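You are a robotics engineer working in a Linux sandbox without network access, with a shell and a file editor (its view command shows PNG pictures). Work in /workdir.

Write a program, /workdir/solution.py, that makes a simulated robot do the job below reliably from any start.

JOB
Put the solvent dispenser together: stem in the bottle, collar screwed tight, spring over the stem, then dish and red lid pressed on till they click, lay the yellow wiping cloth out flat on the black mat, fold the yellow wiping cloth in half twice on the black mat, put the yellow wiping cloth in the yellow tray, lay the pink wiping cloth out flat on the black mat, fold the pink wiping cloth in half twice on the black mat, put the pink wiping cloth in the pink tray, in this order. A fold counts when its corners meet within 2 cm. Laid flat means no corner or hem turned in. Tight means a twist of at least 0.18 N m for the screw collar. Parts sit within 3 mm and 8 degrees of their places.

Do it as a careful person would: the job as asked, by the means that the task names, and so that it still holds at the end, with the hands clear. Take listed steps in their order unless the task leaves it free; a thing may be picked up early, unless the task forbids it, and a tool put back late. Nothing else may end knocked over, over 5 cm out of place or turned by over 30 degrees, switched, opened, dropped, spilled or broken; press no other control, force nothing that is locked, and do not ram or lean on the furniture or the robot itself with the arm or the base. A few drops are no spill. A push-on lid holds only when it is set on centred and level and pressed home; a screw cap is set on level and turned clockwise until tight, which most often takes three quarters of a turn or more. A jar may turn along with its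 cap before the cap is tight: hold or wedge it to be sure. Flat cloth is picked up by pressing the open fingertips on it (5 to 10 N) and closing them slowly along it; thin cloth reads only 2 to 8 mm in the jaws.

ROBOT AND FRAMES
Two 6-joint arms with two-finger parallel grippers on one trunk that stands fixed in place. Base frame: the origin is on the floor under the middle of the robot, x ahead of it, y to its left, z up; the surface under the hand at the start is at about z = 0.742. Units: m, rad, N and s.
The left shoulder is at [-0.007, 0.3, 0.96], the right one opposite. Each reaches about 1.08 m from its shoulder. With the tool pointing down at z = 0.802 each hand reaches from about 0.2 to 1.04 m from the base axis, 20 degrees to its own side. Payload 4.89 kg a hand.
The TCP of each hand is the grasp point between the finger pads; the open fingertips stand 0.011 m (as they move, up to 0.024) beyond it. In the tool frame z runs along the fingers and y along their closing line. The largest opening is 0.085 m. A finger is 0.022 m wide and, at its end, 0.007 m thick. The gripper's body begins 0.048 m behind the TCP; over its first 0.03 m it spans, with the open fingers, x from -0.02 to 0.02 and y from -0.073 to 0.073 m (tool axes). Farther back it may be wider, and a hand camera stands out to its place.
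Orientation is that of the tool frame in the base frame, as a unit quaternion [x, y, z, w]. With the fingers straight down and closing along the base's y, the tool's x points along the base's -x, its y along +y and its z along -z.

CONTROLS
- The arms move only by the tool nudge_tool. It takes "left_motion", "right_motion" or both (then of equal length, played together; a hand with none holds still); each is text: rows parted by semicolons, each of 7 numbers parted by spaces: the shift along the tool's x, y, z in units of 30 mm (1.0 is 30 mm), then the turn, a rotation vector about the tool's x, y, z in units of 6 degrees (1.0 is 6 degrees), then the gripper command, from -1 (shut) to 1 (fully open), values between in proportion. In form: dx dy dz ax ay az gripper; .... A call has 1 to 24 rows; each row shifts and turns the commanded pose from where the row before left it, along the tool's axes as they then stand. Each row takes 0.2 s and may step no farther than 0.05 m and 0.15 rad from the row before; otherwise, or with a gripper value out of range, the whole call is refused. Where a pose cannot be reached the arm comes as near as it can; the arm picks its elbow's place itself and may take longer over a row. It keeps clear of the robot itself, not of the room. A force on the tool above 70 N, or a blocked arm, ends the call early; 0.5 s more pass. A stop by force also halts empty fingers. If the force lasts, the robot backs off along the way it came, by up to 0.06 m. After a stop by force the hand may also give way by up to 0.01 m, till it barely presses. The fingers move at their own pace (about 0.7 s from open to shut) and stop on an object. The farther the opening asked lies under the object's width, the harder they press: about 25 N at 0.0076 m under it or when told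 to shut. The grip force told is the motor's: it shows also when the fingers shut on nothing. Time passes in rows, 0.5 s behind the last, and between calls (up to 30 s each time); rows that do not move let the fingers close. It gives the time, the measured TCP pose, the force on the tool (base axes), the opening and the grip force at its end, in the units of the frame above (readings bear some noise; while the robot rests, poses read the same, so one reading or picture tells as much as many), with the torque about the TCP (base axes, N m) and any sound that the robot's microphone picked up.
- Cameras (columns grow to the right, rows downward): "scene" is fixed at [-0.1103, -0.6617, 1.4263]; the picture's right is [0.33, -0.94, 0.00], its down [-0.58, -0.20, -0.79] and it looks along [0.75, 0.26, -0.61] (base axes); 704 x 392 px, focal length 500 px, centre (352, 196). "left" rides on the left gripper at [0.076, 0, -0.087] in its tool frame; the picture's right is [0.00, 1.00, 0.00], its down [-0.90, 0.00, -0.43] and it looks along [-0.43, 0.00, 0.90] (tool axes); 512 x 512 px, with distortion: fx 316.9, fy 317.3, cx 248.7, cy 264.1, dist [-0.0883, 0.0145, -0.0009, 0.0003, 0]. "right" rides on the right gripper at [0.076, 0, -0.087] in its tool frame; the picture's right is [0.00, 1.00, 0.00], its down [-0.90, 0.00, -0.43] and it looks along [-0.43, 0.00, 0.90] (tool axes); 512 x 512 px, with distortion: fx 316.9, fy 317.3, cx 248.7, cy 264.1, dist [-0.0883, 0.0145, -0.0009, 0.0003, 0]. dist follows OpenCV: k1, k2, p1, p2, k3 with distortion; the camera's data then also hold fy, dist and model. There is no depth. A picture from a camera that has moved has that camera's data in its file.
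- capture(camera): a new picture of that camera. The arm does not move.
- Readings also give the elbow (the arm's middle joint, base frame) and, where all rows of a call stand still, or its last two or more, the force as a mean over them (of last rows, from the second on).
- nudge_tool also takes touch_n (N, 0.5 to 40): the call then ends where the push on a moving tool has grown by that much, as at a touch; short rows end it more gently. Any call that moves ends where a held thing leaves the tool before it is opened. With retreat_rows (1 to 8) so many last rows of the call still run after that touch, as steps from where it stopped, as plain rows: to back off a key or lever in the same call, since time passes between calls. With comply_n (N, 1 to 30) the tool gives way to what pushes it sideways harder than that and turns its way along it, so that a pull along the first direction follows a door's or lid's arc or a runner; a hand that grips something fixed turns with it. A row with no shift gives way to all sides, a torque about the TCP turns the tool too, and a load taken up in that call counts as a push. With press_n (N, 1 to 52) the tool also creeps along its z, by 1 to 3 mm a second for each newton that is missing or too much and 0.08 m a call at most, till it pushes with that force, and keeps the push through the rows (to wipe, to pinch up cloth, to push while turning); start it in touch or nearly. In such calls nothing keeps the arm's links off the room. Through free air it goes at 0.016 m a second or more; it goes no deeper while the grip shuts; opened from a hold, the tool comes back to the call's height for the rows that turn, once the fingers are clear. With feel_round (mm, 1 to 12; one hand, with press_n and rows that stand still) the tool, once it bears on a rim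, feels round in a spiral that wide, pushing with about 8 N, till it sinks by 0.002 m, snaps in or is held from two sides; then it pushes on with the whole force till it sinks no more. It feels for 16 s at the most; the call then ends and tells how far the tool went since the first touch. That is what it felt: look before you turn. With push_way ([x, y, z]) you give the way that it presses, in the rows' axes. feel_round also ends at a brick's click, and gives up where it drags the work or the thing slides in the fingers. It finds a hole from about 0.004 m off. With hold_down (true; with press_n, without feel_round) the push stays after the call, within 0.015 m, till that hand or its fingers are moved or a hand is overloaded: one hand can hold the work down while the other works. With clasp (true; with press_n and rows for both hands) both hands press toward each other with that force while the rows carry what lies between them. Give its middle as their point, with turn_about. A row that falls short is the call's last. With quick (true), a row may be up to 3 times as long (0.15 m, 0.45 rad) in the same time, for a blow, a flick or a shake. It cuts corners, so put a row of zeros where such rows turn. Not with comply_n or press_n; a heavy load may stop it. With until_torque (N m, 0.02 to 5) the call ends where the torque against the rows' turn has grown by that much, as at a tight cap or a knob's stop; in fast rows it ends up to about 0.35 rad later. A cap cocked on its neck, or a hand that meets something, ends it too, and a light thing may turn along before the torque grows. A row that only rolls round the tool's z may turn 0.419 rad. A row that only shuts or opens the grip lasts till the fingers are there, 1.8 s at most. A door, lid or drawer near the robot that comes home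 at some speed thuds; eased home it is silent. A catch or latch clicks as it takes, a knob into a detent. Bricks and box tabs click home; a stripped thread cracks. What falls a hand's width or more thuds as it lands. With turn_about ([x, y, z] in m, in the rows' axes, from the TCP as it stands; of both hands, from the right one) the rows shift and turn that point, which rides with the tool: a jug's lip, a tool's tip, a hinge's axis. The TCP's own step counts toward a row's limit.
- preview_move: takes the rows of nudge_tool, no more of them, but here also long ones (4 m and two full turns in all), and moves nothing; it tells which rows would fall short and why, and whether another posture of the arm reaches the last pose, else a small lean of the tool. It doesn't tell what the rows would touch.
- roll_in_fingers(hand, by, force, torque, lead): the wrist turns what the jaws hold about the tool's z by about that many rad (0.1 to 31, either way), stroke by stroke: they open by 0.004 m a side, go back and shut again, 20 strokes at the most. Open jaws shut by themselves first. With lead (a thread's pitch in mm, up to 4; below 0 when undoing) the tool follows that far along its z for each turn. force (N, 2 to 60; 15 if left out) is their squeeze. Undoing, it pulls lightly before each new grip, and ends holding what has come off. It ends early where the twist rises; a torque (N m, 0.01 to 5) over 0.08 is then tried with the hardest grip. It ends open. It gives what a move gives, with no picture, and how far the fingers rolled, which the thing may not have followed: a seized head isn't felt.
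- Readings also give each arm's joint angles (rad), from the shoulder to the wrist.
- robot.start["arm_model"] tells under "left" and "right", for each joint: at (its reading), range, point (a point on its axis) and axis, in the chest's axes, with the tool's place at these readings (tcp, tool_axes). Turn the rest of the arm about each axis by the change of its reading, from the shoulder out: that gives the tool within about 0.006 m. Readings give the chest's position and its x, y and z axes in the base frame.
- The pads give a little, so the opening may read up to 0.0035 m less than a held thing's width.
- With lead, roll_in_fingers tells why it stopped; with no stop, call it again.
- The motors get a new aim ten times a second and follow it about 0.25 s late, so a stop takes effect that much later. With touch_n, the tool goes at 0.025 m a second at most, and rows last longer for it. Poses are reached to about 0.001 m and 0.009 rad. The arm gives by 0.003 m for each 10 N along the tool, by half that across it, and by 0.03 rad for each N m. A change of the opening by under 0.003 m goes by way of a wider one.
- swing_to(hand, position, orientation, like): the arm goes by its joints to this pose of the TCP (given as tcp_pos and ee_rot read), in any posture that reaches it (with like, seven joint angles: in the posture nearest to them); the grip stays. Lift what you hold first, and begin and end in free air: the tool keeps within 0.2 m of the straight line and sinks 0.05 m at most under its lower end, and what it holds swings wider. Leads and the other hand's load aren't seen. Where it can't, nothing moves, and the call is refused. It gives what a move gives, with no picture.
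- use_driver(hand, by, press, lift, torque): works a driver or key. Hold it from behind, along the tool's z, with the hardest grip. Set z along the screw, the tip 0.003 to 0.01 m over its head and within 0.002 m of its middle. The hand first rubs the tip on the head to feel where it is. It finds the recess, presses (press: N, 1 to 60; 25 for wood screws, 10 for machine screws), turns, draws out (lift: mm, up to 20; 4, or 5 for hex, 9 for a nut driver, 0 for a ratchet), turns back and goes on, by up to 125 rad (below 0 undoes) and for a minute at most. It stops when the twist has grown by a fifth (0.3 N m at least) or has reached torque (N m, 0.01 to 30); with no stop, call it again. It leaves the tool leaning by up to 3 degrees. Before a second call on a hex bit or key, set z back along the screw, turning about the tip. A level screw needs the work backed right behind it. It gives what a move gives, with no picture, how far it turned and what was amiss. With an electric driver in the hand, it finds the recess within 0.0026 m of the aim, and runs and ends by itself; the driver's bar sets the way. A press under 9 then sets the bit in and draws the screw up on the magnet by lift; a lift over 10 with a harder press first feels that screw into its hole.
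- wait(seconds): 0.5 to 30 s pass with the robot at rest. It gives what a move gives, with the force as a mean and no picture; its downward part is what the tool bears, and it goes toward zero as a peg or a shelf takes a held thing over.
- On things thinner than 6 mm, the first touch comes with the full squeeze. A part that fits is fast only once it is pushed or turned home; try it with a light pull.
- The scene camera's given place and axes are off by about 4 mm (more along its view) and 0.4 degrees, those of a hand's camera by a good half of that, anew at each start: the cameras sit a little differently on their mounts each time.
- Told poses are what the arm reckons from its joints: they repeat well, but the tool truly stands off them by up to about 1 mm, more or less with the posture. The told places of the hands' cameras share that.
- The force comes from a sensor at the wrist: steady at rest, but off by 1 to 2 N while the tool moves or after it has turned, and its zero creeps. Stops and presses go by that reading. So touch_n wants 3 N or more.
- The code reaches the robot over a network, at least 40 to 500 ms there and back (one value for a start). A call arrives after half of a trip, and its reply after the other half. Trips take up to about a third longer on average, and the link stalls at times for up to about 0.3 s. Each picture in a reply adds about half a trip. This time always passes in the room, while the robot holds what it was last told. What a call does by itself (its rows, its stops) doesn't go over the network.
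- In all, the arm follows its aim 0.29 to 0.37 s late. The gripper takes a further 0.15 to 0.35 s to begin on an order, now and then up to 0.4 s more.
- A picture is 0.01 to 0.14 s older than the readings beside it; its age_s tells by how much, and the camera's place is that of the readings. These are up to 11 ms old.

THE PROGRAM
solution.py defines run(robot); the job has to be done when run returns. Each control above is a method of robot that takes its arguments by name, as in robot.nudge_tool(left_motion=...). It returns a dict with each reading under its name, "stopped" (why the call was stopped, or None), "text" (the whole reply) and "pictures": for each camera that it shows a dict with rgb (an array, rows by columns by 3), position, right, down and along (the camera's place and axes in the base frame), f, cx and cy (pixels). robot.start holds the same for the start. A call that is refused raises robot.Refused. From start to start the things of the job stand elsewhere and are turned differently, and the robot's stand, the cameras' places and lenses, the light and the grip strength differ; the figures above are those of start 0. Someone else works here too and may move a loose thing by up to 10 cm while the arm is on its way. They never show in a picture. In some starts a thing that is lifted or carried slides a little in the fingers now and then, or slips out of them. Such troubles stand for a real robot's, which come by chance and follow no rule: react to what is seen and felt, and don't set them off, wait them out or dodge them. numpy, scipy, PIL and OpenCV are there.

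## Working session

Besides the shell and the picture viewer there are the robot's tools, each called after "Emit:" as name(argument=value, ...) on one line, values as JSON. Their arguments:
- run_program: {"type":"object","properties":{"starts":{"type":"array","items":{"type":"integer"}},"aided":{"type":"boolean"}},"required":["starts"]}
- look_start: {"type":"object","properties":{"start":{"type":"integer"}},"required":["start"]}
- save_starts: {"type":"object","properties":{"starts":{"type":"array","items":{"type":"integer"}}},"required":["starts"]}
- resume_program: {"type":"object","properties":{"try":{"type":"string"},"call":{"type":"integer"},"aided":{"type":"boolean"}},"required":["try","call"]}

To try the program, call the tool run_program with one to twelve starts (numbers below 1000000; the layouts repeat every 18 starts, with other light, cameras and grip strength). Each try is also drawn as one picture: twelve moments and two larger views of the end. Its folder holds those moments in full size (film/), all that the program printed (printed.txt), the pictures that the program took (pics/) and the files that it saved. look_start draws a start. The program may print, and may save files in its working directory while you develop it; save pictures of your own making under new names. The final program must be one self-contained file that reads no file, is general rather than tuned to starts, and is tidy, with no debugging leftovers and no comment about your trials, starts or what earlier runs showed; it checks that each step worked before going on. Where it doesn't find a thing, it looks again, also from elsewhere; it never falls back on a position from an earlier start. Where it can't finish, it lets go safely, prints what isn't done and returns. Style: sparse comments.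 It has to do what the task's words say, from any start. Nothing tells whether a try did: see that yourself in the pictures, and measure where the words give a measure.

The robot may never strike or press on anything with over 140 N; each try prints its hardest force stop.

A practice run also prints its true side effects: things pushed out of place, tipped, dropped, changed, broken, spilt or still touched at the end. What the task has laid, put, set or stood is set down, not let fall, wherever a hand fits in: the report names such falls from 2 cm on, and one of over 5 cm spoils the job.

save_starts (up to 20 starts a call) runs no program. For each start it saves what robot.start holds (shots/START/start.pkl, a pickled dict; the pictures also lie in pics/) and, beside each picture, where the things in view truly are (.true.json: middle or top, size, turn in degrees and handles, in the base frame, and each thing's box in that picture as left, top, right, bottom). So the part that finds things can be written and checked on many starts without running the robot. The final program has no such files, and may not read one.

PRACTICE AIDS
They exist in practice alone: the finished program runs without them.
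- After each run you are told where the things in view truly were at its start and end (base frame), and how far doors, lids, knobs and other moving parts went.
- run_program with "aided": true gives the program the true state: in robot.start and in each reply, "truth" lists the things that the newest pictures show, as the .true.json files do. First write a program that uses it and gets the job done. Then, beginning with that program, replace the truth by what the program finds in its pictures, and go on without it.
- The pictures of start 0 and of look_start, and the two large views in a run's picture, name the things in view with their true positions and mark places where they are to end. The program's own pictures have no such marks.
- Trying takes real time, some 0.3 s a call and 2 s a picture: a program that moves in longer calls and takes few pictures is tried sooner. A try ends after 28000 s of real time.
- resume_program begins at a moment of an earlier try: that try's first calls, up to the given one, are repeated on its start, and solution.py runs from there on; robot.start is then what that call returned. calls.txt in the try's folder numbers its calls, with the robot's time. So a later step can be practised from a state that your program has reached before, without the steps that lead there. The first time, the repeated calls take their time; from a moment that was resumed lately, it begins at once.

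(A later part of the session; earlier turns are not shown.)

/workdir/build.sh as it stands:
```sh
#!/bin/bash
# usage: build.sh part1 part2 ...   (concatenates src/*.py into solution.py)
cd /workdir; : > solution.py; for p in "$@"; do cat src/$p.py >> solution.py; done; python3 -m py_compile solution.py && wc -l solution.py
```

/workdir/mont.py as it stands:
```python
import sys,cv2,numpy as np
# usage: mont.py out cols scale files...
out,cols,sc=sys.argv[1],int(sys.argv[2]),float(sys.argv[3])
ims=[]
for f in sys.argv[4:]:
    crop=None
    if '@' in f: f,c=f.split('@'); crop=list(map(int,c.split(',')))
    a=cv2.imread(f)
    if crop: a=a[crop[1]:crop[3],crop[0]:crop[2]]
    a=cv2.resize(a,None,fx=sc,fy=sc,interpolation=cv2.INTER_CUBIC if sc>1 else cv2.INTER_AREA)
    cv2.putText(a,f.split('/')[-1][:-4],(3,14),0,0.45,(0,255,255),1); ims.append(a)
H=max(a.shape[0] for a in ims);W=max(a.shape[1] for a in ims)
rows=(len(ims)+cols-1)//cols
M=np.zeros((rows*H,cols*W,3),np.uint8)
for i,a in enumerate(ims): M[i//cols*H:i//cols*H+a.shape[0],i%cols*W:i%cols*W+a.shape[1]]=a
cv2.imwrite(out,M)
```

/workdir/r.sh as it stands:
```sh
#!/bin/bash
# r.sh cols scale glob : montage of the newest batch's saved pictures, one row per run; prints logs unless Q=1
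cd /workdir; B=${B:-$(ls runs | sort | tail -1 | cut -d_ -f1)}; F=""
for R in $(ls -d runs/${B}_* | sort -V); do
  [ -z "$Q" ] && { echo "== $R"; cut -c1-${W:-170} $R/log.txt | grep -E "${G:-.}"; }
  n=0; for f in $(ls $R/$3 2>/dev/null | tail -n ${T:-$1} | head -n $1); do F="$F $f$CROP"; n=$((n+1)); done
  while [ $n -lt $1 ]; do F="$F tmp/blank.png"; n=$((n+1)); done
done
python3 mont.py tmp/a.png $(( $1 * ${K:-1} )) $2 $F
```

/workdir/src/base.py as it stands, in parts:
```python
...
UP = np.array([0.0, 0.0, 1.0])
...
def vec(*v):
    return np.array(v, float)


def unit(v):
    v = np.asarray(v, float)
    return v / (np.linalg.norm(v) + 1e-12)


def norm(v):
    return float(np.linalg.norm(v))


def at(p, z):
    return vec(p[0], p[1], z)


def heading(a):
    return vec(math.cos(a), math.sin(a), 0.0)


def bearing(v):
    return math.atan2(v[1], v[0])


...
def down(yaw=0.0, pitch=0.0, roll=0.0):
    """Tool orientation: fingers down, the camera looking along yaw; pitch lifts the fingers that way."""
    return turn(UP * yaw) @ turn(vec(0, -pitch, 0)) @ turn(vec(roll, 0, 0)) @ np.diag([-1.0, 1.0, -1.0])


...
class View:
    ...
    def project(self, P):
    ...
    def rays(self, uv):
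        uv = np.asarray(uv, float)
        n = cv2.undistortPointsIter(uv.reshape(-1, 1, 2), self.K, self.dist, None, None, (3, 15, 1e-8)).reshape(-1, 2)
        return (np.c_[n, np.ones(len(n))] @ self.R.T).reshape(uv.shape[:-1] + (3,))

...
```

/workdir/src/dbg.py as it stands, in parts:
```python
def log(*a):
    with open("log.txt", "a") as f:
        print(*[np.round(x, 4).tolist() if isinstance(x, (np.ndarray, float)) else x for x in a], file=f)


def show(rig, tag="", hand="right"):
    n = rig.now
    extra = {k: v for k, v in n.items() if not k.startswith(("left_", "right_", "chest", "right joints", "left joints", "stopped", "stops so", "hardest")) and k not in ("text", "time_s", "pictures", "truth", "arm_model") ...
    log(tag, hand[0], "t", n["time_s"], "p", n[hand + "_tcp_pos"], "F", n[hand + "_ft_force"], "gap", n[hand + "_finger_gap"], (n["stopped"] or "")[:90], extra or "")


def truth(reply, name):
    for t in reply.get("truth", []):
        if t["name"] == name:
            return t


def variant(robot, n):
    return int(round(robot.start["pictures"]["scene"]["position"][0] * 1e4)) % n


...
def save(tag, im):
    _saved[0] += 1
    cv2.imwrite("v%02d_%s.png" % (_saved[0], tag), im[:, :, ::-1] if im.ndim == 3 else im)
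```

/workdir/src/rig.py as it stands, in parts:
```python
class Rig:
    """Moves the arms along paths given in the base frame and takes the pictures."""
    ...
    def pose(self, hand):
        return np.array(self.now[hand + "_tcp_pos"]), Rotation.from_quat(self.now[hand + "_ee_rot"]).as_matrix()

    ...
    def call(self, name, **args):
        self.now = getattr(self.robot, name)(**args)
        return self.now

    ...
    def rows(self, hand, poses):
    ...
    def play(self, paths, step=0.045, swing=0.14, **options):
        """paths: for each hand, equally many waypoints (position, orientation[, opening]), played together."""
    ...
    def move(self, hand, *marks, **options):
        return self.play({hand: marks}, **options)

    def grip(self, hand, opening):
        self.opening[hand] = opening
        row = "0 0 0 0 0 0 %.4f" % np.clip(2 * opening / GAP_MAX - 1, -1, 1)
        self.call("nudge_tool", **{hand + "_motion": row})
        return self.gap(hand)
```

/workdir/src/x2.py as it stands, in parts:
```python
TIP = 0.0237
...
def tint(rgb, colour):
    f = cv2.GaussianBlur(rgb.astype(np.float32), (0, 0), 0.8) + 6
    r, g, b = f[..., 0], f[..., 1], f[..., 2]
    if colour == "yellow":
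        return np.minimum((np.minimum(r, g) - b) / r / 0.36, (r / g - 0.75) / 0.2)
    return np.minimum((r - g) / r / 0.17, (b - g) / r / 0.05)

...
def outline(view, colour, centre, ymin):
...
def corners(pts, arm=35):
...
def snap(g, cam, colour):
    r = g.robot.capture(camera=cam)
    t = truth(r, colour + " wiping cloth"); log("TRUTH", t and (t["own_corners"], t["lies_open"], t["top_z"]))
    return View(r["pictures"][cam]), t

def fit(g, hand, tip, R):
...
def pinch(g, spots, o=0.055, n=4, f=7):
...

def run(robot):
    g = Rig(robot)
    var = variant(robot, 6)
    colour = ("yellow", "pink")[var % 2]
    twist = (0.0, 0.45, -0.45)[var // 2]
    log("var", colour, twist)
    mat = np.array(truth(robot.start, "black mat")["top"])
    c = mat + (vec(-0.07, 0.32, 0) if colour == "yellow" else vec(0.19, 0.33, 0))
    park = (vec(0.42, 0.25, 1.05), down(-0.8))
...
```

View /workdir/tmp/a.png

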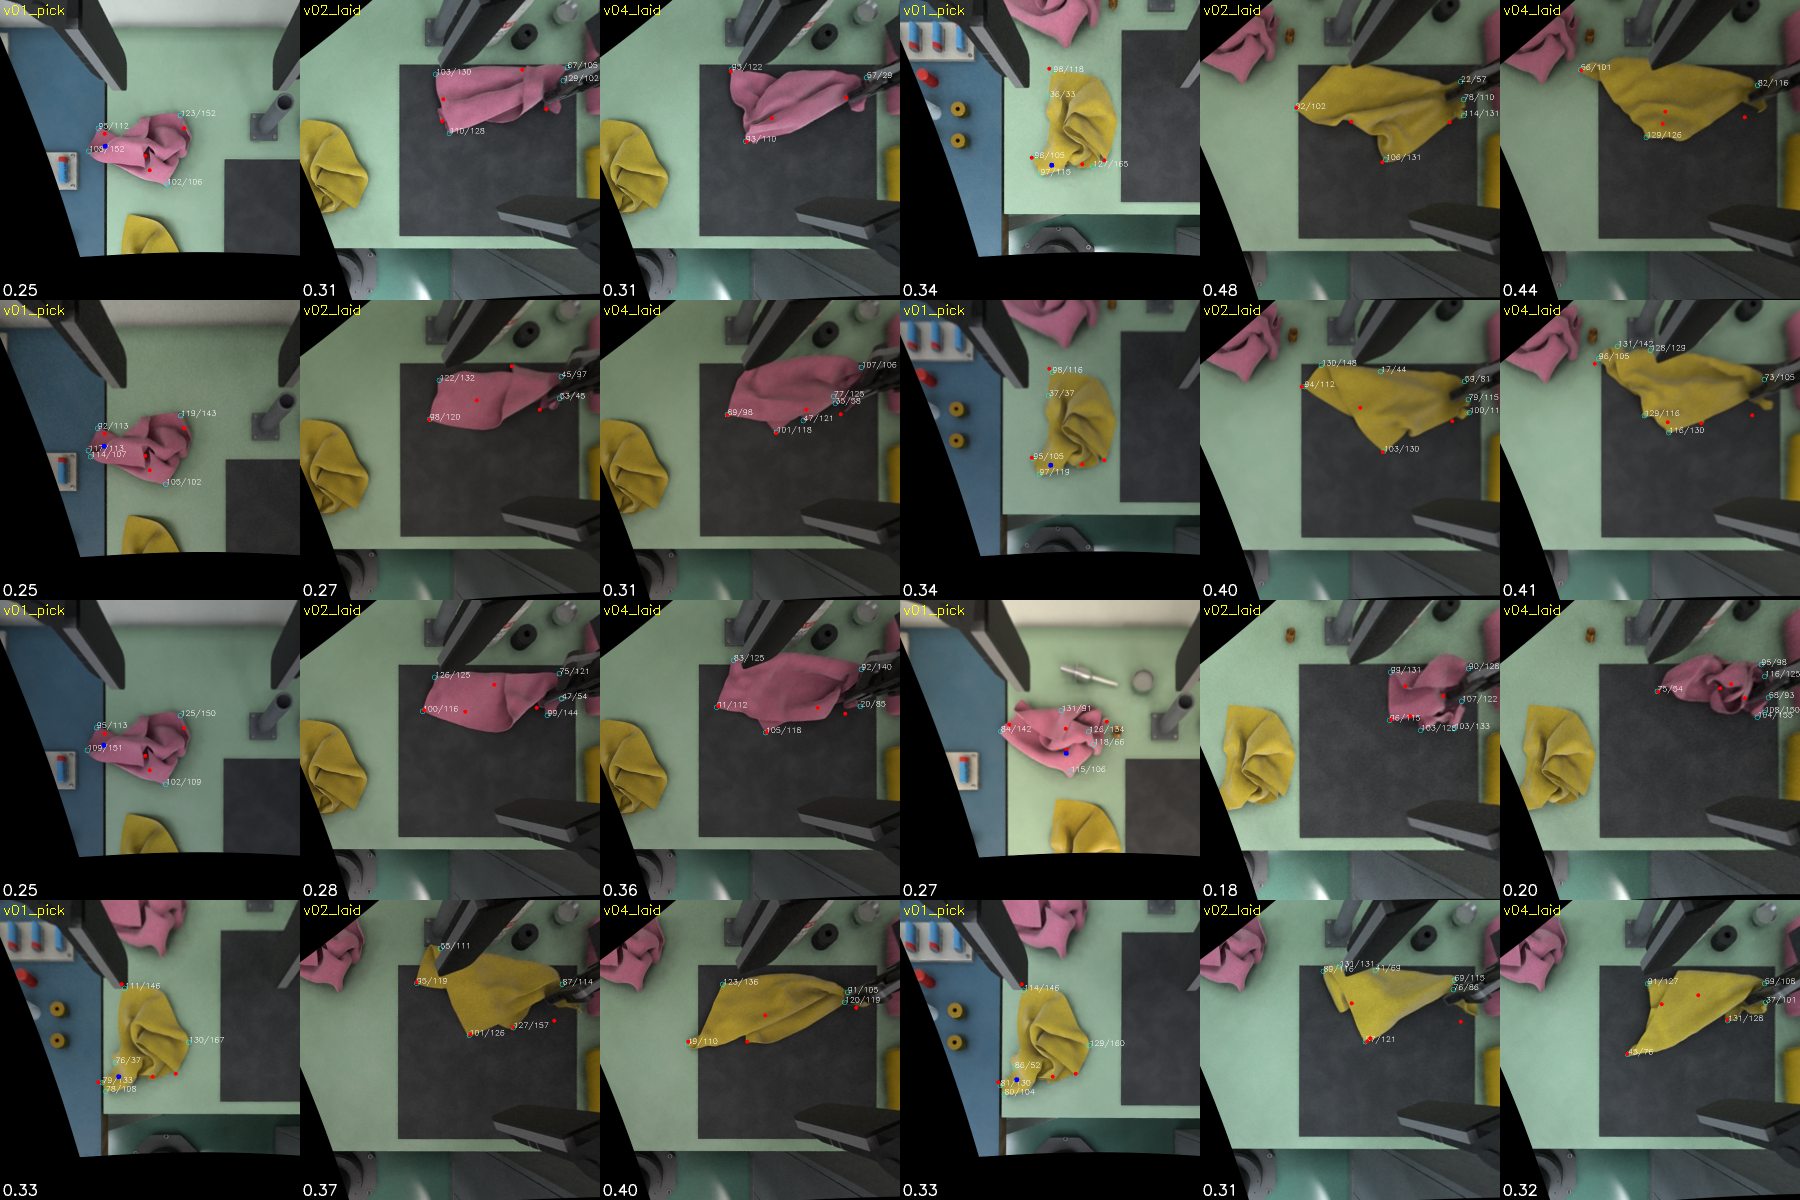

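```bash
cd /workdir
python3 - <<'E'
s=open('/workdir/src/x2.py').read()
open('/workdir/src/c0.py','w').write(s[:s.index('def run(robot)')])
E
cat > src/x3.py <<'E'

def tip_of(g, h):
    p, R = g.pose(h); return p + R[:, 2] * TIP

def hanging(v, colour, anchor):
    m = (tint(v.rgb, colour) > 1).astype(np.uint8)
    J, I = np.meshgrid(np.arange(0, 512), np.arange(0, 512))
    r = v.rays(np.stack([J, I], -1))
    n = unit(at(anchor - v.pos, 0))
    P = v.pos + r * (((anchor - v.pos) @ n) / np.maximum(r @ n, 1e-3))[..., None]
    m &= (np.linalg.norm((P - anchor)[..., :2], axis=-1) < 0.16) & (r[..., 2] / np.linalg.norm(r[..., :2], axis=-1) > -0.12)
    m = cv2.morphologyEx(m, cv2.MORPH_OPEN, np.ones((3, 3)))
    k, lab, st, _ = cv2.connectedComponentsWithStats(m)
    if k < 2: return None
    m = lab == 1 + np.argmax(st[1:, 4])
    z = np.where(m, P[..., 2], 9)
    low = z < z.min() + 0.0015
    uv = vec(J[low].mean(), I[low].mean())
    return uv, P[low].mean(0)

def meet(views, uvs):
    A, b = np.zeros((3, 3)), np.zeros(3)
    Ms = []
    for v, uv in zip(views, uvs):
        d = unit(v.rays(uv)); M = np.eye(3) - np.outer(d, d); A += M; b += M @ v.pos; Ms.append(M)
    p = np.linalg.solve(A, b)
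    return p, max(norm(M @ (p - v.pos)) for M, v in zip(Ms, views))

def mark(v, t, tag, uv=None):
    im = v.rgb.copy()
    for k, c in enumerate(t["own_corners"] if t else []):
        q = tuple(int(x) for x in v.project(c)); cv2.circle(im, q, 4, ((255, 0, 0), (0, 0, 255))[k % 2], -1)
    if uv is not None: cv2.circle(im, (int(uv[0]), int(uv[1])), 7, (0, 255, 255), 1)
    save(tag, im[::-1, ::-1])

def shake(g, h):
    p, R = g.pose(h); g.opening[h] = 0
    poses = [(p + UP * z, R, 0) for z in (-0.08, 0.03, -0.08, 0.03, -0.08, 0, 0)]
    g.call("nudge_tool", **{h + "_motion": ";".join(g.rows(h, poses))}, quick=True); show(g, "shake", h)

PITCH = math.radians(68)
AZ = {"left": -0.95, "right": 1.0}

def grab_low(g, taker, holder, colour, W):
    az = AZ[taker]
    def station(a, z, d=0.15):
        return (at(W - heading(a) * d, z), down(a, PITCH), 0.085)
    g.move(taker, station(az - 0.3, 0.95, 0.17)); show(g, "station", taker)
    v, t = snap(g, taker, colour); uv, p = hanging(v, colour, W); mark(v, t, "h0", uv); log("low", p)
    hp, hR = g.pose(holder)
    g.move(holder, (hp + UP * (0.935 - p[2]), hR))
    v1, t = snap(g, taker, colour); uv1, p = hanging(v1, colour, W); mark(v1, t, "h1", uv1)
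    g.move(taker, station(az + 0.3, 0.95, 0.17)); show(g, "station", taker)
    v2, t = snap(g, taker, colour); uv2, p = hanging(v2, colour, W); mark(v2, t, "h2", uv2)
    p, err = meet([v1, v2], [uv1, uv2]); log("tip", p, err)
    R = down(az, PITCH); goal = p + UP * 0.022 - R[:, 2] * 0.008
    g.move(taker, (goal - heading(az) * 0.10, R), (goal, R), step=0.03)
    g.grip(taker, 0); show(g, "grab", taker)
    v, t = snap(g, taker, colour); mark(v, t, "got")

def swap(g, taker, holder, W):
    tp, hp = tip_of(g, taker), tip_of(g, holder)
    L = min(norm(hp - tp), 0.26)
    s = 1 if taker == "left" else -1
    e = heading(1.9) * s
    mid = at(W, 1.13)
    Rt = down(AZ[taker], 0.6); Rh = down(AZ[holder], 0.6)
    def P(t, R): return (t - R[:, 2] * TIP, R)
    paths = {taker: [], holder: []}
    for a in (-0.9, -0.3, 0.2):
        d = (e * math.cos(a) + UP * math.sin(a)) * L / 2
        f = min(1, (a + 1.57) / 1.2)
        paths[taker].append(P(mid + d, down(AZ[taker], PITCH + (0.6 - PITCH) * f))); paths[holder].append(P(mid - d, Rh))
    g.play(paths); show(g, "swap", taker); show(g, "swap", holder)
    g.grip(holder, 0.085)
    g.play({holder: [(at(W - heading(AZ[holder]) * 0.22, 1.08), Rh)], taker: [g.pose(taker)]})
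    g.play({holder: [(at(W - heading(AZ[holder] - 0.3) * 0.2, 0.97), down(AZ[holder] - 0.3, PITCH))], taker: [P(at(W, 1.29), Rt)]}); show(g, "hold", taker); show(g, "hold", holder)

def run(robot):
    g = Rig(robot)
    var = variant(robot, 3)
    colour = ("yellow", "pink", "pink")[var]
    log("var", colour)
    mat = np.array(truth(robot.start, "black mat")["top"])
    c = mat + (vec(-0.07, 0.32, 0) if colour == "yellow" else vec(0.19, 0.33, 0))
    park = (vec(0.36, 0.2, 1.05), down(-0.8, 0.5))
    g.play({"left": [park], "right": [(at(c, 1.0) - vec(0.03, 0.1, 0), down(0.0))]})
    v, t = snap(g, "right", colour)
    pl, pts, area = outline(v, colour, c, mat[1] - 0.19)
    cs = corners(pts)
    best = min(cs, key=lambda k: abs(k["wide"] - 1.5) + abs(k["sharp"] - 1.6))
    spot = best["p"] + best["into"] * 0.038
    yaw = near = (bearing(best["into"]) + math.pi / 2) % math.pi - math.pi / 2
    g.move("right", (at(spot, 0.88), down(yaw), 0.055))
    pinch(g, {"right": (spot, down(yaw))}, n=2)
    W = vec(0.56, mat[1] + 0.22, 0)
    R = down(AZ["right"], 0.6)
    g.move("right", (at(spot, 0.85), down(yaw)), fit(g, "right", at((spot + W) / 2, 1.15), down(yaw / 2, 0.3)), (at(W, 1.29) - R[:, 2] * TIP, R)); show(g, "lift")
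    shake(g, "right")
    grab_low(g, "left", "right", colour, W)
    swap(g, "left", "right", W)
    shake(g, "left")
    grab_low(g, "right", "left", colour, W)
    swap(g, "right", "left", W)
    g.move("left", (at(W - heading(AZ["left"]) * 0.22, 1.0), down(AZ["left"], 1.4)))
    for a in (1.0, 0.0, -1.0, -2.0):
        g.move("right", (at(W, 1.31), down(a)))
        g.call("wait", seconds=1)
        v, t = snap(g, "left", colour); mark(v, t, "turn")
E
./build.sh base rig dbg c0 x3
```

```text
439 solution.py
```

Emit:
run_program(starts=[0,18,13,31], aided=true)

```text
start 0: the program ran to its end; ended at 77 s after 47 calls; force stops 0; side effects: wk pink is still touched; picture: runs/007_start0/film.png
truly, at the start (base frame, m): pump stem middle [0.967, -0.609, 0.751], turned 172.0 degrees; bronze spring middle [0.89, -0.495, 0.748], turned 4.0 degrees; screw collar middle [0.825, -0.502, 0.749], turned 12.0 degrees; steel dish middle [0.868, -0.578, 0.749], turned 90.0 degrees; red dust lid middle [0.947, -0.46, 0.748], turned 152.0 degrees; yellow wiping cloth middle [0.534, -0.106, 0.755], its own corners [[0.466, -0.011, 0.74], [0.477, -0.12, 0.741], [0.483, -0.166, 0.755], [0.662, -0.058, 0.741]], 33% lying open; black mat top [0.6, -0.435, 0.742], turned -90.0 degrees; yellow tray top [0.517, -0.729, 0.744], turned -86.0 degrees; pink wiping cloth middle [0.79, -0.099, 0.758], its own corners [[0.779, -0.095, 0.741], [0.834, -0.173, 0.779], [0.75, -0.104, 0.774], [0.823, -0.014, 0.741]], 25% lying open; pink tray top [0.766, -0.727, 0.744], turned -90.0 degrees; brass thumb nut middle [0.545, 0.067, 0.748], turned -90.0 degrees; mist hood middle [0.545, 0.128, 0.765], turned -90.0 degrees; brass thumb nut middle [0.607, 0.067,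 0.748], turned -90.0 degrees; mist hood middle [0.607, 0.128, 0.765], turned -90.0 degrees; mist hood middle [0.545, 0.19, 0.765], turned -90.0 degrees; red link plug middle [0.67, 0.13, 0.752], turned -90.0 degrees
truly, at the end (base frame, m): pump stem middle [0.967, -0.609, 0.751], turned 172.0 degrees; bronze spring middle [0.89, -0.495, 0.748], turned 4.0 degrees; screw collar middle [0.825, -0.502, 0.749], turned 12.0 degrees; steel dish middle [0.868, -0.578, 0.749], turned 90.0 degrees; red dust lid middle [0.947, -0.46, 0.748], turned 152.0 degrees; yellow wiping cloth middle [0.534, -0.106, 0.755], its own corners [[0.466, -0.011, 0.74], [0.477, -0.12, 0.741], [0.483, -0.166, 0.755], [0.662, -0.058, 0.741]], 33% lying open; black mat top [0.6, -0.435, 0.742], turned -90.0 degrees; yellow tray top [0.517, -0.729, 0.744], turned -86.0 degrees; pink wiping cloth middle [0.558, -0.239, 1.154], its own corners [[0.578, -0.176, 0.981], [0.52, -0.237, 1.071], [0.567, -0.2, 1.292], [0.636, -0.267, 1.136]], 12% lying open; pink tray top [0.766, -0.727, 0.744], turned -90.0 degrees; brass thumb nut middle [0.545, 0.067, 0.748], turned -90.0 degrees; mist hood middle [0.545, 0.128, 0.765], turned -90.0 degrees; brass thumb nut middle [0.607, 0.067, 0.748], turned -90.0 degrees; mist hood middle [0.607, 0.128, 0.765], turned -90.0 degrees; mist hood middle [0.545, 0.19, 0.765], turned -90.0 degrees; mist hood middle [0.607, 0.19, 0.765], turned -90.0 degrees

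start 18: the program ran to its end; ended at 79 s after 47 calls; force stops 0; side effects: wk pink is still touched; picture: runs/007_start18/film.png
truly, at the start (base frame, m): pump stem middle [0.967, -0.609, 0.751], turned 172.0 degrees; bronze spring middle [0.89, -0.495, 0.748], turned 4.0 degrees; screw collar middle [0.825, -0.502, 0.749], turned 12.0 degrees; steel dish middle [0.868, -0.578, 0.749], turned 90.0 degrees; red dust lid middle [0.947, -0.46, 0.748], turned 152.0 degrees; yellow wiping cloth middle [0.534, -0.106, 0.755], its own corners [[0.466, -0.011, 0.74], [0.477, -0.12, 0.741], [0.483, -0.166, 0.755], [0.662, -0.058, 0.741]], 33% lying open; black mat top [0.6, -0.435, 0.742], turned -90.0 degrees; yellow tray top [0.517, -0.729, 0.744], turned -86.0 degrees; pink wiping cloth middle [0.79, -0.099, 0.758], its own corners [[0.779, -0.095, 0.741], [0.834, -0.173, 0.779], [0.75, -0.104, 0.774], [0.823, -0.014, 0.741]], 25% lying open; pink tray top [0.766, -0.727, 0.744], turned -90.0 degrees; brass thumb nut middle [0.545, 0.067, 0.748], turned -90.0 degrees; brass thumb nut middle [0.607, 0.067, 0.748], turned -90.0 degrees; yellow tray middle [0.517, -0.729, 0.755], turned -86.0 degrees; mist hood middle [0.545, 0.128, 0.765], turned -90.0 degrees; mist hood middle [0.607, 0.128, 0.765], turned -90.0 degrees; red link plug middle [0.67, 0.13, 0.752], turned -90.0 degrees
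truly, at the end (base frame, m): pump stem middle [0.967, -0.609, 0.751], turned 172.0 degrees; bronze spring middle [0.89, -0.495, 0.748], turned 4.0 degrees; screw collar middle [0.825, -0.502, 0.749], turned 12.0 degrees; steel dish middle [0.868, -0.578, 0.749], turned 90.0 degrees; red dust lid middle [0.947, -0.46, 0.748], turned 152.0 degrees; yellow wiping cloth middle [0.534, -0.106, 0.755], its own corners [[0.466, -0.011, 0.74], [0.477, -0.12, 0.741], [0.483, -0.166, 0.755], [0.662, -0.058, 0.741]], 33% lying open; black mat top [0.6, -0.435, 0.742], turned -90.0 degrees; yellow tray top [0.517, -0.729, 0.744], turned -86.0 degrees; pink wiping cloth middle [0.541, -0.241, 1.157], its own corners [[0.526, -0.249, 0.988], [0.545, -0.211, 1.058], [0.567, -0.202, 1.272], [0.513, -0.272, 1.141]], 12% lying open; pink tray top [0.766, -0.727, 0.744], turned -90.0 degrees; brass thumb nut middle [0.545, 0.067, 0.748], turned -90.0 degrees; mist hood middle [0.545, 0.128, 0.765], turned -90.0 degrees; brass thumb nut middle [0.607, 0.067, 0.748], turned -90.0 degrees; mist hood middle [0.607, 0.128, 0.765], turned -90.0 degrees; red link plug middle [0.67, 0.13, 0.752], turned -90.0 degrees; blue battery cell middle [0.75, 0.064, 0.753], turned -90.0 degrees

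start 13: the program ran to its end; ended at 78 s after 47 calls; force stops 0; side effects: wk yellow is still touched; picture: runs/007_start13/film.png
truly, at the start (base frame, m): pump stem middle [0.886, -0.233, 0.751], turned 169.0 degrees; bronze spring middle [0.777, -0.287, 0.748], turned -23.0 degrees; screw collar middle [0.829, -0.593, 0.749], turned -56.0 degrees; steel dish middle [0.874, -0.338, 0.749], turned 174.0 degrees; red dust lid middle [0.926, -0.456, 0.748], turned 153.0 degrees; yellow wiping cloth middle [0.513, -0.213, 0.756], its own corners [[0.465, -0.128, 0.746], [0.452, -0.229, 0.741], [0.46, -0.273, 0.749], [0.643, -0.163, 0.741]], 34% lying open; black mat top [0.55, -0.485, 0.742], turned -90.0 degrees; yellow tray top [0.485, -0.771, 0.744], turned -93.0 degrees; pink wiping cloth middle [0.765, -0.183, 0.762], its own corners [[0.783, -0.186, 0.746], [0.797, -0.268, 0.764], [0.741, -0.188, 0.799], [0.791, -0.073, 0.741]], 27% lying open; pink tray top [0.731, -0.778, 0.744], turned -83.0 degrees; mist hood middle [0.557, 0.078, 0.765], turned -90.0 degrees; brass thumb nut middle [0.557, 0.017, 0.748], turned -90.0 degrees; mist hood middle [0.495, 0.078, 0.765], turned -90.0 degrees; brass thumb nut middle [0.495, 0.017, 0.748], turned -90.0 degrees; red link plug middle [0.62, 0.08, 0.752], turned -90.0 degrees; mist hood middle [0.557, 0.14, 0.765], turned -90.0 degrees
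truly, at the end (base frame, m): pump stem middle [0.886, -0.233, 0.751], turned 169.0 degrees; bronze spring middle [0.777, -0.287, 0.748], turned -23.0 degrees; screw collar middle [0.829, -0.593, 0.749], turned -56.0 degrees; steel dish middle [0.874, -0.338, 0.749], turned 174.0 degrees; red dust lid middle [0.926, -0.456, 0.748], turned 153.0 degrees; yellow wiping cloth middle [0.555, -0.29, 1.167], its own corners [[0.556, -0.271, 1.271], [0.546, -0.277, 1.082], [0.565, -0.255, 0.993], [0.526, -0.344, 1.146]], 12% lying open; black mat top [0.55, -0.485, 0.742], turned -90.0 degrees; yellow tray top [0.485, -0.771, 0.744], turned -93.0 degrees; pink wiping cloth middle [0.765, -0.183, 0.762], its own corners [[0.783, -0.186, 0.746], [0.797, -0.268, 0.764], [0.741, -0.188, 0.799], [0.791, -0.073, 0.741]], 27% lying open; pink tray top [0.731, -0.778, 0.744], turned -83.0 degrees; brass thumb nut middle [0.495, 0.017, 0.748], turned -90.0 degrees; mist hood middle [0.495, 0.078, 0.765], turned -90.0 degrees; brass thumb nut middle [0.557, 0.017, 0.748], turned -90.0 degrees

start 31: the program ran to its end; ended at 79 s after 47 calls; force stops 0; side effects: wk yellow is still touched; picture: runs/007_start31/film.png
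truly, at the start (base frame, m): pump stem middle [0.886, -0.233, 0.751], turned 169.0 degrees; screw collar middle [0.829, -0.593, 0.749], turned -56.0 degrees; steel dish middle [0.874, -0.338, 0.749], turned 174.0 degrees; red dust lid middle [0.926, -0.456, 0.748], turned 153.0 degrees; yellow wiping cloth middle [0.513, -0.213, 0.756], its own corners [[0.465, -0.128, 0.746], [0.452, -0.229, 0.741], [0.46, -0.273, 0.749], [0.643, -0.163, 0.741]], 34% lying open; black mat top [0.55, -0.485, 0.742], turned -90.0 degrees; yellow tray top [0.485, -0.771, 0.744], turned -93.0 degrees; pink wiping cloth middle [0.765, -0.183, 0.762], its own corners [[0.783, -0.186, 0.746], [0.797, -0.268, 0.764], [0.741, -0.188, 0.799], [0.791, -0.073, 0.741]], 27% lying open; pink tray top [0.731, -0.778, 0.744], turned -83.0 degrees; brass thumb nut middle [0.557, 0.017, 0.748], turned -90.0 degrees; mist hood middle [0.557, 0.078, 0.765], turned -90.0 degrees; brass thumb nut middle [0.495, 0.017, 0.748], turned -90.0 degrees; mist hood middle [0.495, 0.078, 0.765], turned -90.0 degrees; yellow tray middle [0.485, -0.771, 0.755], turned -93.0 degrees; red link plug middle [0.62, 0.08, 0.752], turned -90.0 degrees; blue battery cell middle [0.7, 0.014, 0.753], turned -90.0 degrees
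truly, at the end (base frame, m): pump stem middle [0.886, -0.233, 0.751], turned 169.0 degrees; bronze spring middle [0.777, -0.287, 0.748], turned -23.0 degrees; screw collar middle [0.829, -0.593, 0.749], turned -56.0 degrees; steel dish middle [0.874, -0.338, 0.749], turned 174.0 degrees; red dust lid middle [0.926, -0.456, 0.748], turned 153.0 degrees; yellow wiping cloth middle [0.56, -0.287, 1.155], its own corners [[0.574, -0.237, 1.275], [0.552, -0.299, 1.057], [0.581, -0.249, 0.986], [0.503, -0.273, 1.134]], 10% lying open; black mat top [0.55, -0.485, 0.742], turned -90.0 degrees; yellow tray top [0.485, -0.771, 0.744], turned -93.0 degrees; pink wiping cloth middle [0.765, -0.183, 0.762], its own corners [[0.783, -0.186, 0.746], [0.797, -0.268, 0.764], [0.741, -0.188, 0.799], [0.791, -0.073, 0.741]], 27% lying open; pink tray top [0.731, -0.778, 0.744], turned -83.0 degrees; brass thumb nut middle [0.495, 0.017, 0.748], turned -90.0 degrees; mist hood middle [0.495, 0.078, 0.765], turned -90.0 degrees; brass thumb nut middle [0.557, 0.017, 0.748], turned -90.0 degrees
```

```bash
cd /workdir; G='var|pinch|grab|tip|unre|reach|stop|hold' CROP=@106,0,406,330 ./r.sh 10 0.6 'v*[h12tn].png'
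```

```text
== runs/007_start0
var pink
pinch r t 11.5 p [0.7984, -0.0152, 0.7687] F [0.1, -1.0, 7.7] gap 0.0051  
tip [0.5164, -0.202, 0.9262] 0.0004
grab l t 31.0 p [0.5123, -0.1957, 0.9512] F [-1.3, -3.1, 4.8] gap 0.0101  
hold l t 40.1 p [0.552, -0.2045, 1.3104] F [-0.3, -1.6, 3.1] gap 0.0029  
hold r t 40.1 p [0.4058, -0.3434, 0.9704] F [4.1, 0.8, 2.4] gap 0.0851  
station r t 44.0 p [0.4108, -0.3398, 0.9663] F [4.0, 0.6, 1.7] gap 0.0851  {'right hand out of reach, approached as far as the arm can': "row 1 (row 1: the arm would meet
tip [0.5823, -0.2247, 0.9342] 0.001
grab r t 51.9 p [0.5788, -0.2312, 0.9595] F [3.5, 0.4, 2.0] gap 0.0021  
hold r t 59.2 p [0.5521, -0.2258, 1.3097] F [1.6, 1.1, 1.3] gap 0.0021  
hold l t 59.2 p [0.4961, -0.0251, 0.9705] F [-1.2, -3.2, 5.6] gap 0.0851  
== runs/007_start13
var yellow
pinch r t 10.2 p [0.4505, -0.1677, 0.7692] F [0.3, -0.8, 7.5] gap 0.0068  
tip [0.555, -0.2805, 0.9544] 0.016
grab l t 26.9 p [0.5497, -0.2751, 0.9781] F [0.7, -1.8, -4.1] gap 0.0015  
hold l t 35.3 p [0.5515, -0.2536, 1.3103] F [-0.9, -1.6, -4.3] gap 0.0015  
hold r t 35.3 p [0.4065, -0.3942, 0.9699] F [-1.9, -2.8, 2.2] gap 0.0848  
tip [0.5601, -0.2907, 0.9351] 0.0064
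grab r t 51.4 p [0.556, -0.2972, 0.9605] F [-1.6, -3.4, 2.5] gap 0.002  
hold r t 59.9 p [0.5528, -0.2753, 1.3092] F [-0.9, -3.7, 1.9] gap 0.0015  
hold l t 59.9 p [0.4969, -0.0747, 0.9697] F [-0.3, -1.7, -4.8] gap 0.0852  
== runs/007_start18
var pink
pinch r t 13.0 p [0.7984, -0.0132, 0.7681] F [0.9, -0.6, 6.7] gap 0.0032  
tip [0.5214, -0.1912, 0.9183] 0.0001
grab l t 31.6 p [0.5177, -0.1848, 0.9433] F [2.6, 0.5, -9.0] gap 0.0028  
hold l t 40.3 p [0.5528, -0.2036, 1.3098] F [0.6, 0.9, -5.5] gap 0.0028  
hold r t 40.3 p [0.4057, -0.344, 0.9698] F [0.4, 0.1, 0.6] gap 0.0852  
station r t 43.7 p [0.4114, -0.3397, 0.9656] F [0.3, 0.0, 0.2] gap 0.0852  {'right hand out of reach, approached as far as the arm can': "row 1 (row 1: the arm would meet
tip [0.5547, -0.2011, 0.9324] 0.002
grab r t 52.6 p [0.551, -0.2066, 0.9578] F [0.2, -0.2, -0.5] gap 0.0016  
hold r t 60.5 p [0.5532, -0.2264, 1.3105] F [0.7, -1.5, -0.2] gap 0.0016  
hold l t 60.5 p [0.4972, -0.0257, 0.9701] F [3.0, 0.6, -9.2] gap 0.0852  
== runs/007_start31
var yellow
pinch r t 12.9 p [0.4503, -0.1641, 0.767] F [0.6, -1.6, 8.3] gap 0.0044  
tip [0.5578, -0.308, 0.941] 0.0057
grab l t 30.3 p [0.5529, -0.3022, 0.9659] F [2.1, 4.2, -2.9] gap 0.0016  
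hold l t 39.1 p [0.5523, -0.2533, 1.3096] F [0.2, 4.6, -3.7] gap 0.0016  
hold r t 39.1 p [0.4065, -0.3945, 0.9706] F [0.0, -0.7, -0.7] gap 0.0852  
tip [0.5738, -0.3033, 0.9468] 0.0134
grab r t 51.8 p [0.5689, -0.3102, 0.9729] F [-0.9, -0.7, -0.4] gap 0.002  
hold r t 59.9 p [0.5519, -0.2763, 1.3095] F [-0.2, -1.0, -0.7] gap 0.002  
hold l t 59.9 p [0.4961, -0.0757, 0.971] F [0.2, 5.4, -3.9] gap 0.0852  
```

View /workdir/tmp/a.png

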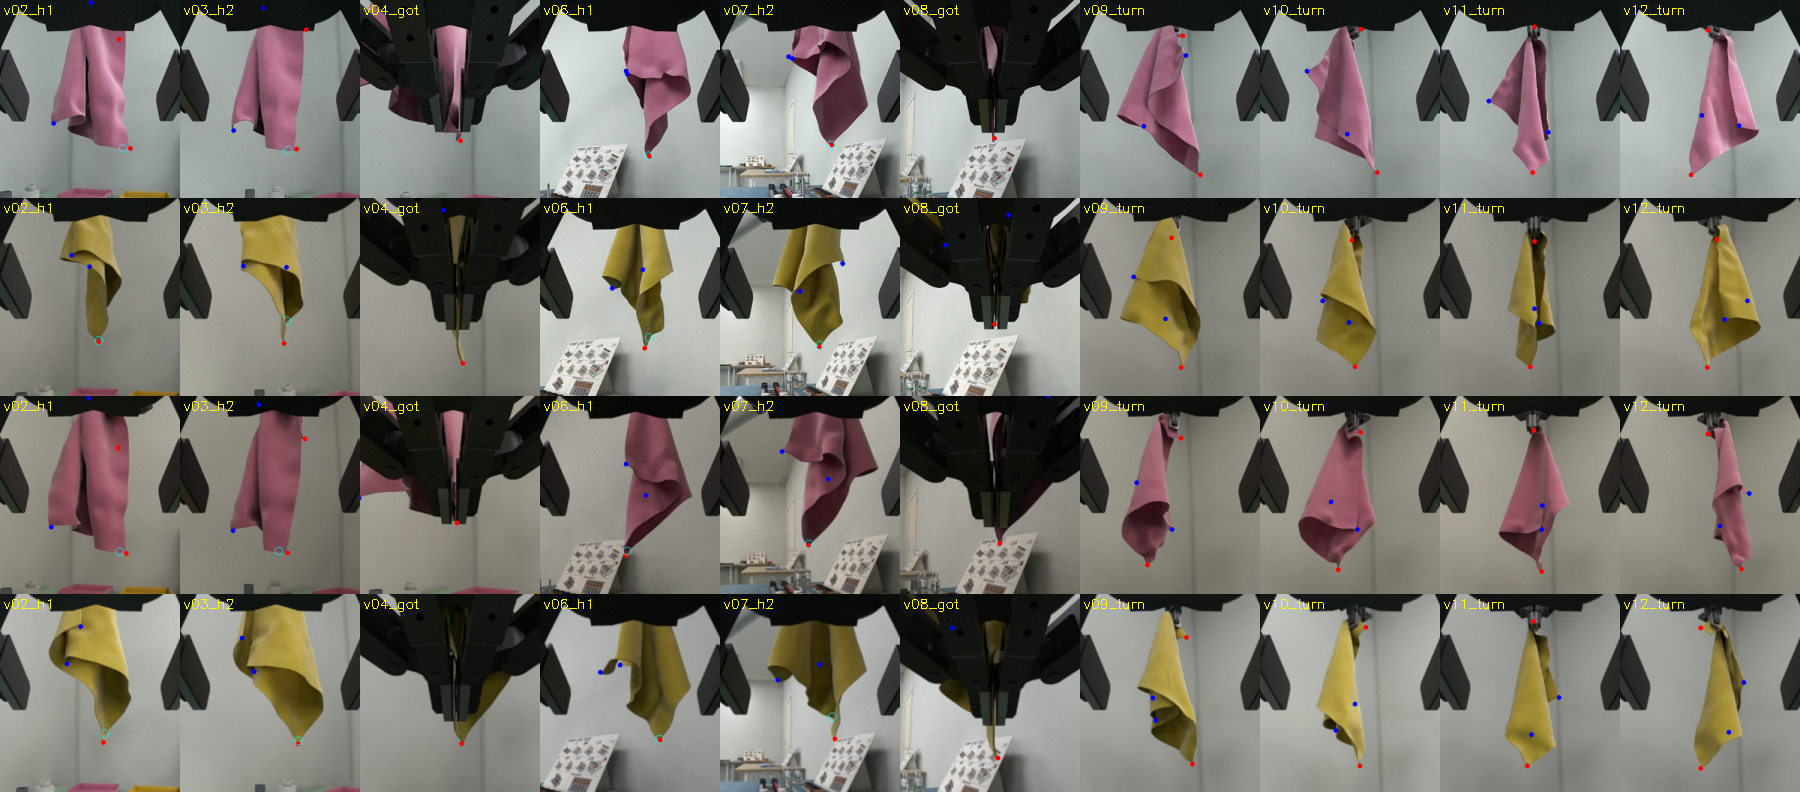

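```bash
cd /workdir && ls && cat build.sh && wc -l src/*.py
```

```text
__pycache__
build.sh
cam.py
mont.py
pics
r.sh
runs
shots
solution.py
src
start0
tmp
#!/bin/bash
# usage: build.sh part1 part2 ...   (concatenates src/*.py into solution.py)
cd /workdir; : > solution.py; for p in "$@"; do cat src/$p.py >> solution.py; done; python3 -m py_compile solution.py && wc -l solution.py
  140 src/base.py
   88 src/c0.py
   27 src/dbg.py
   75 src/rig.py
   53 src/x1.py
  122 src/x2.py
  109 src/x3.py
  614 total
```

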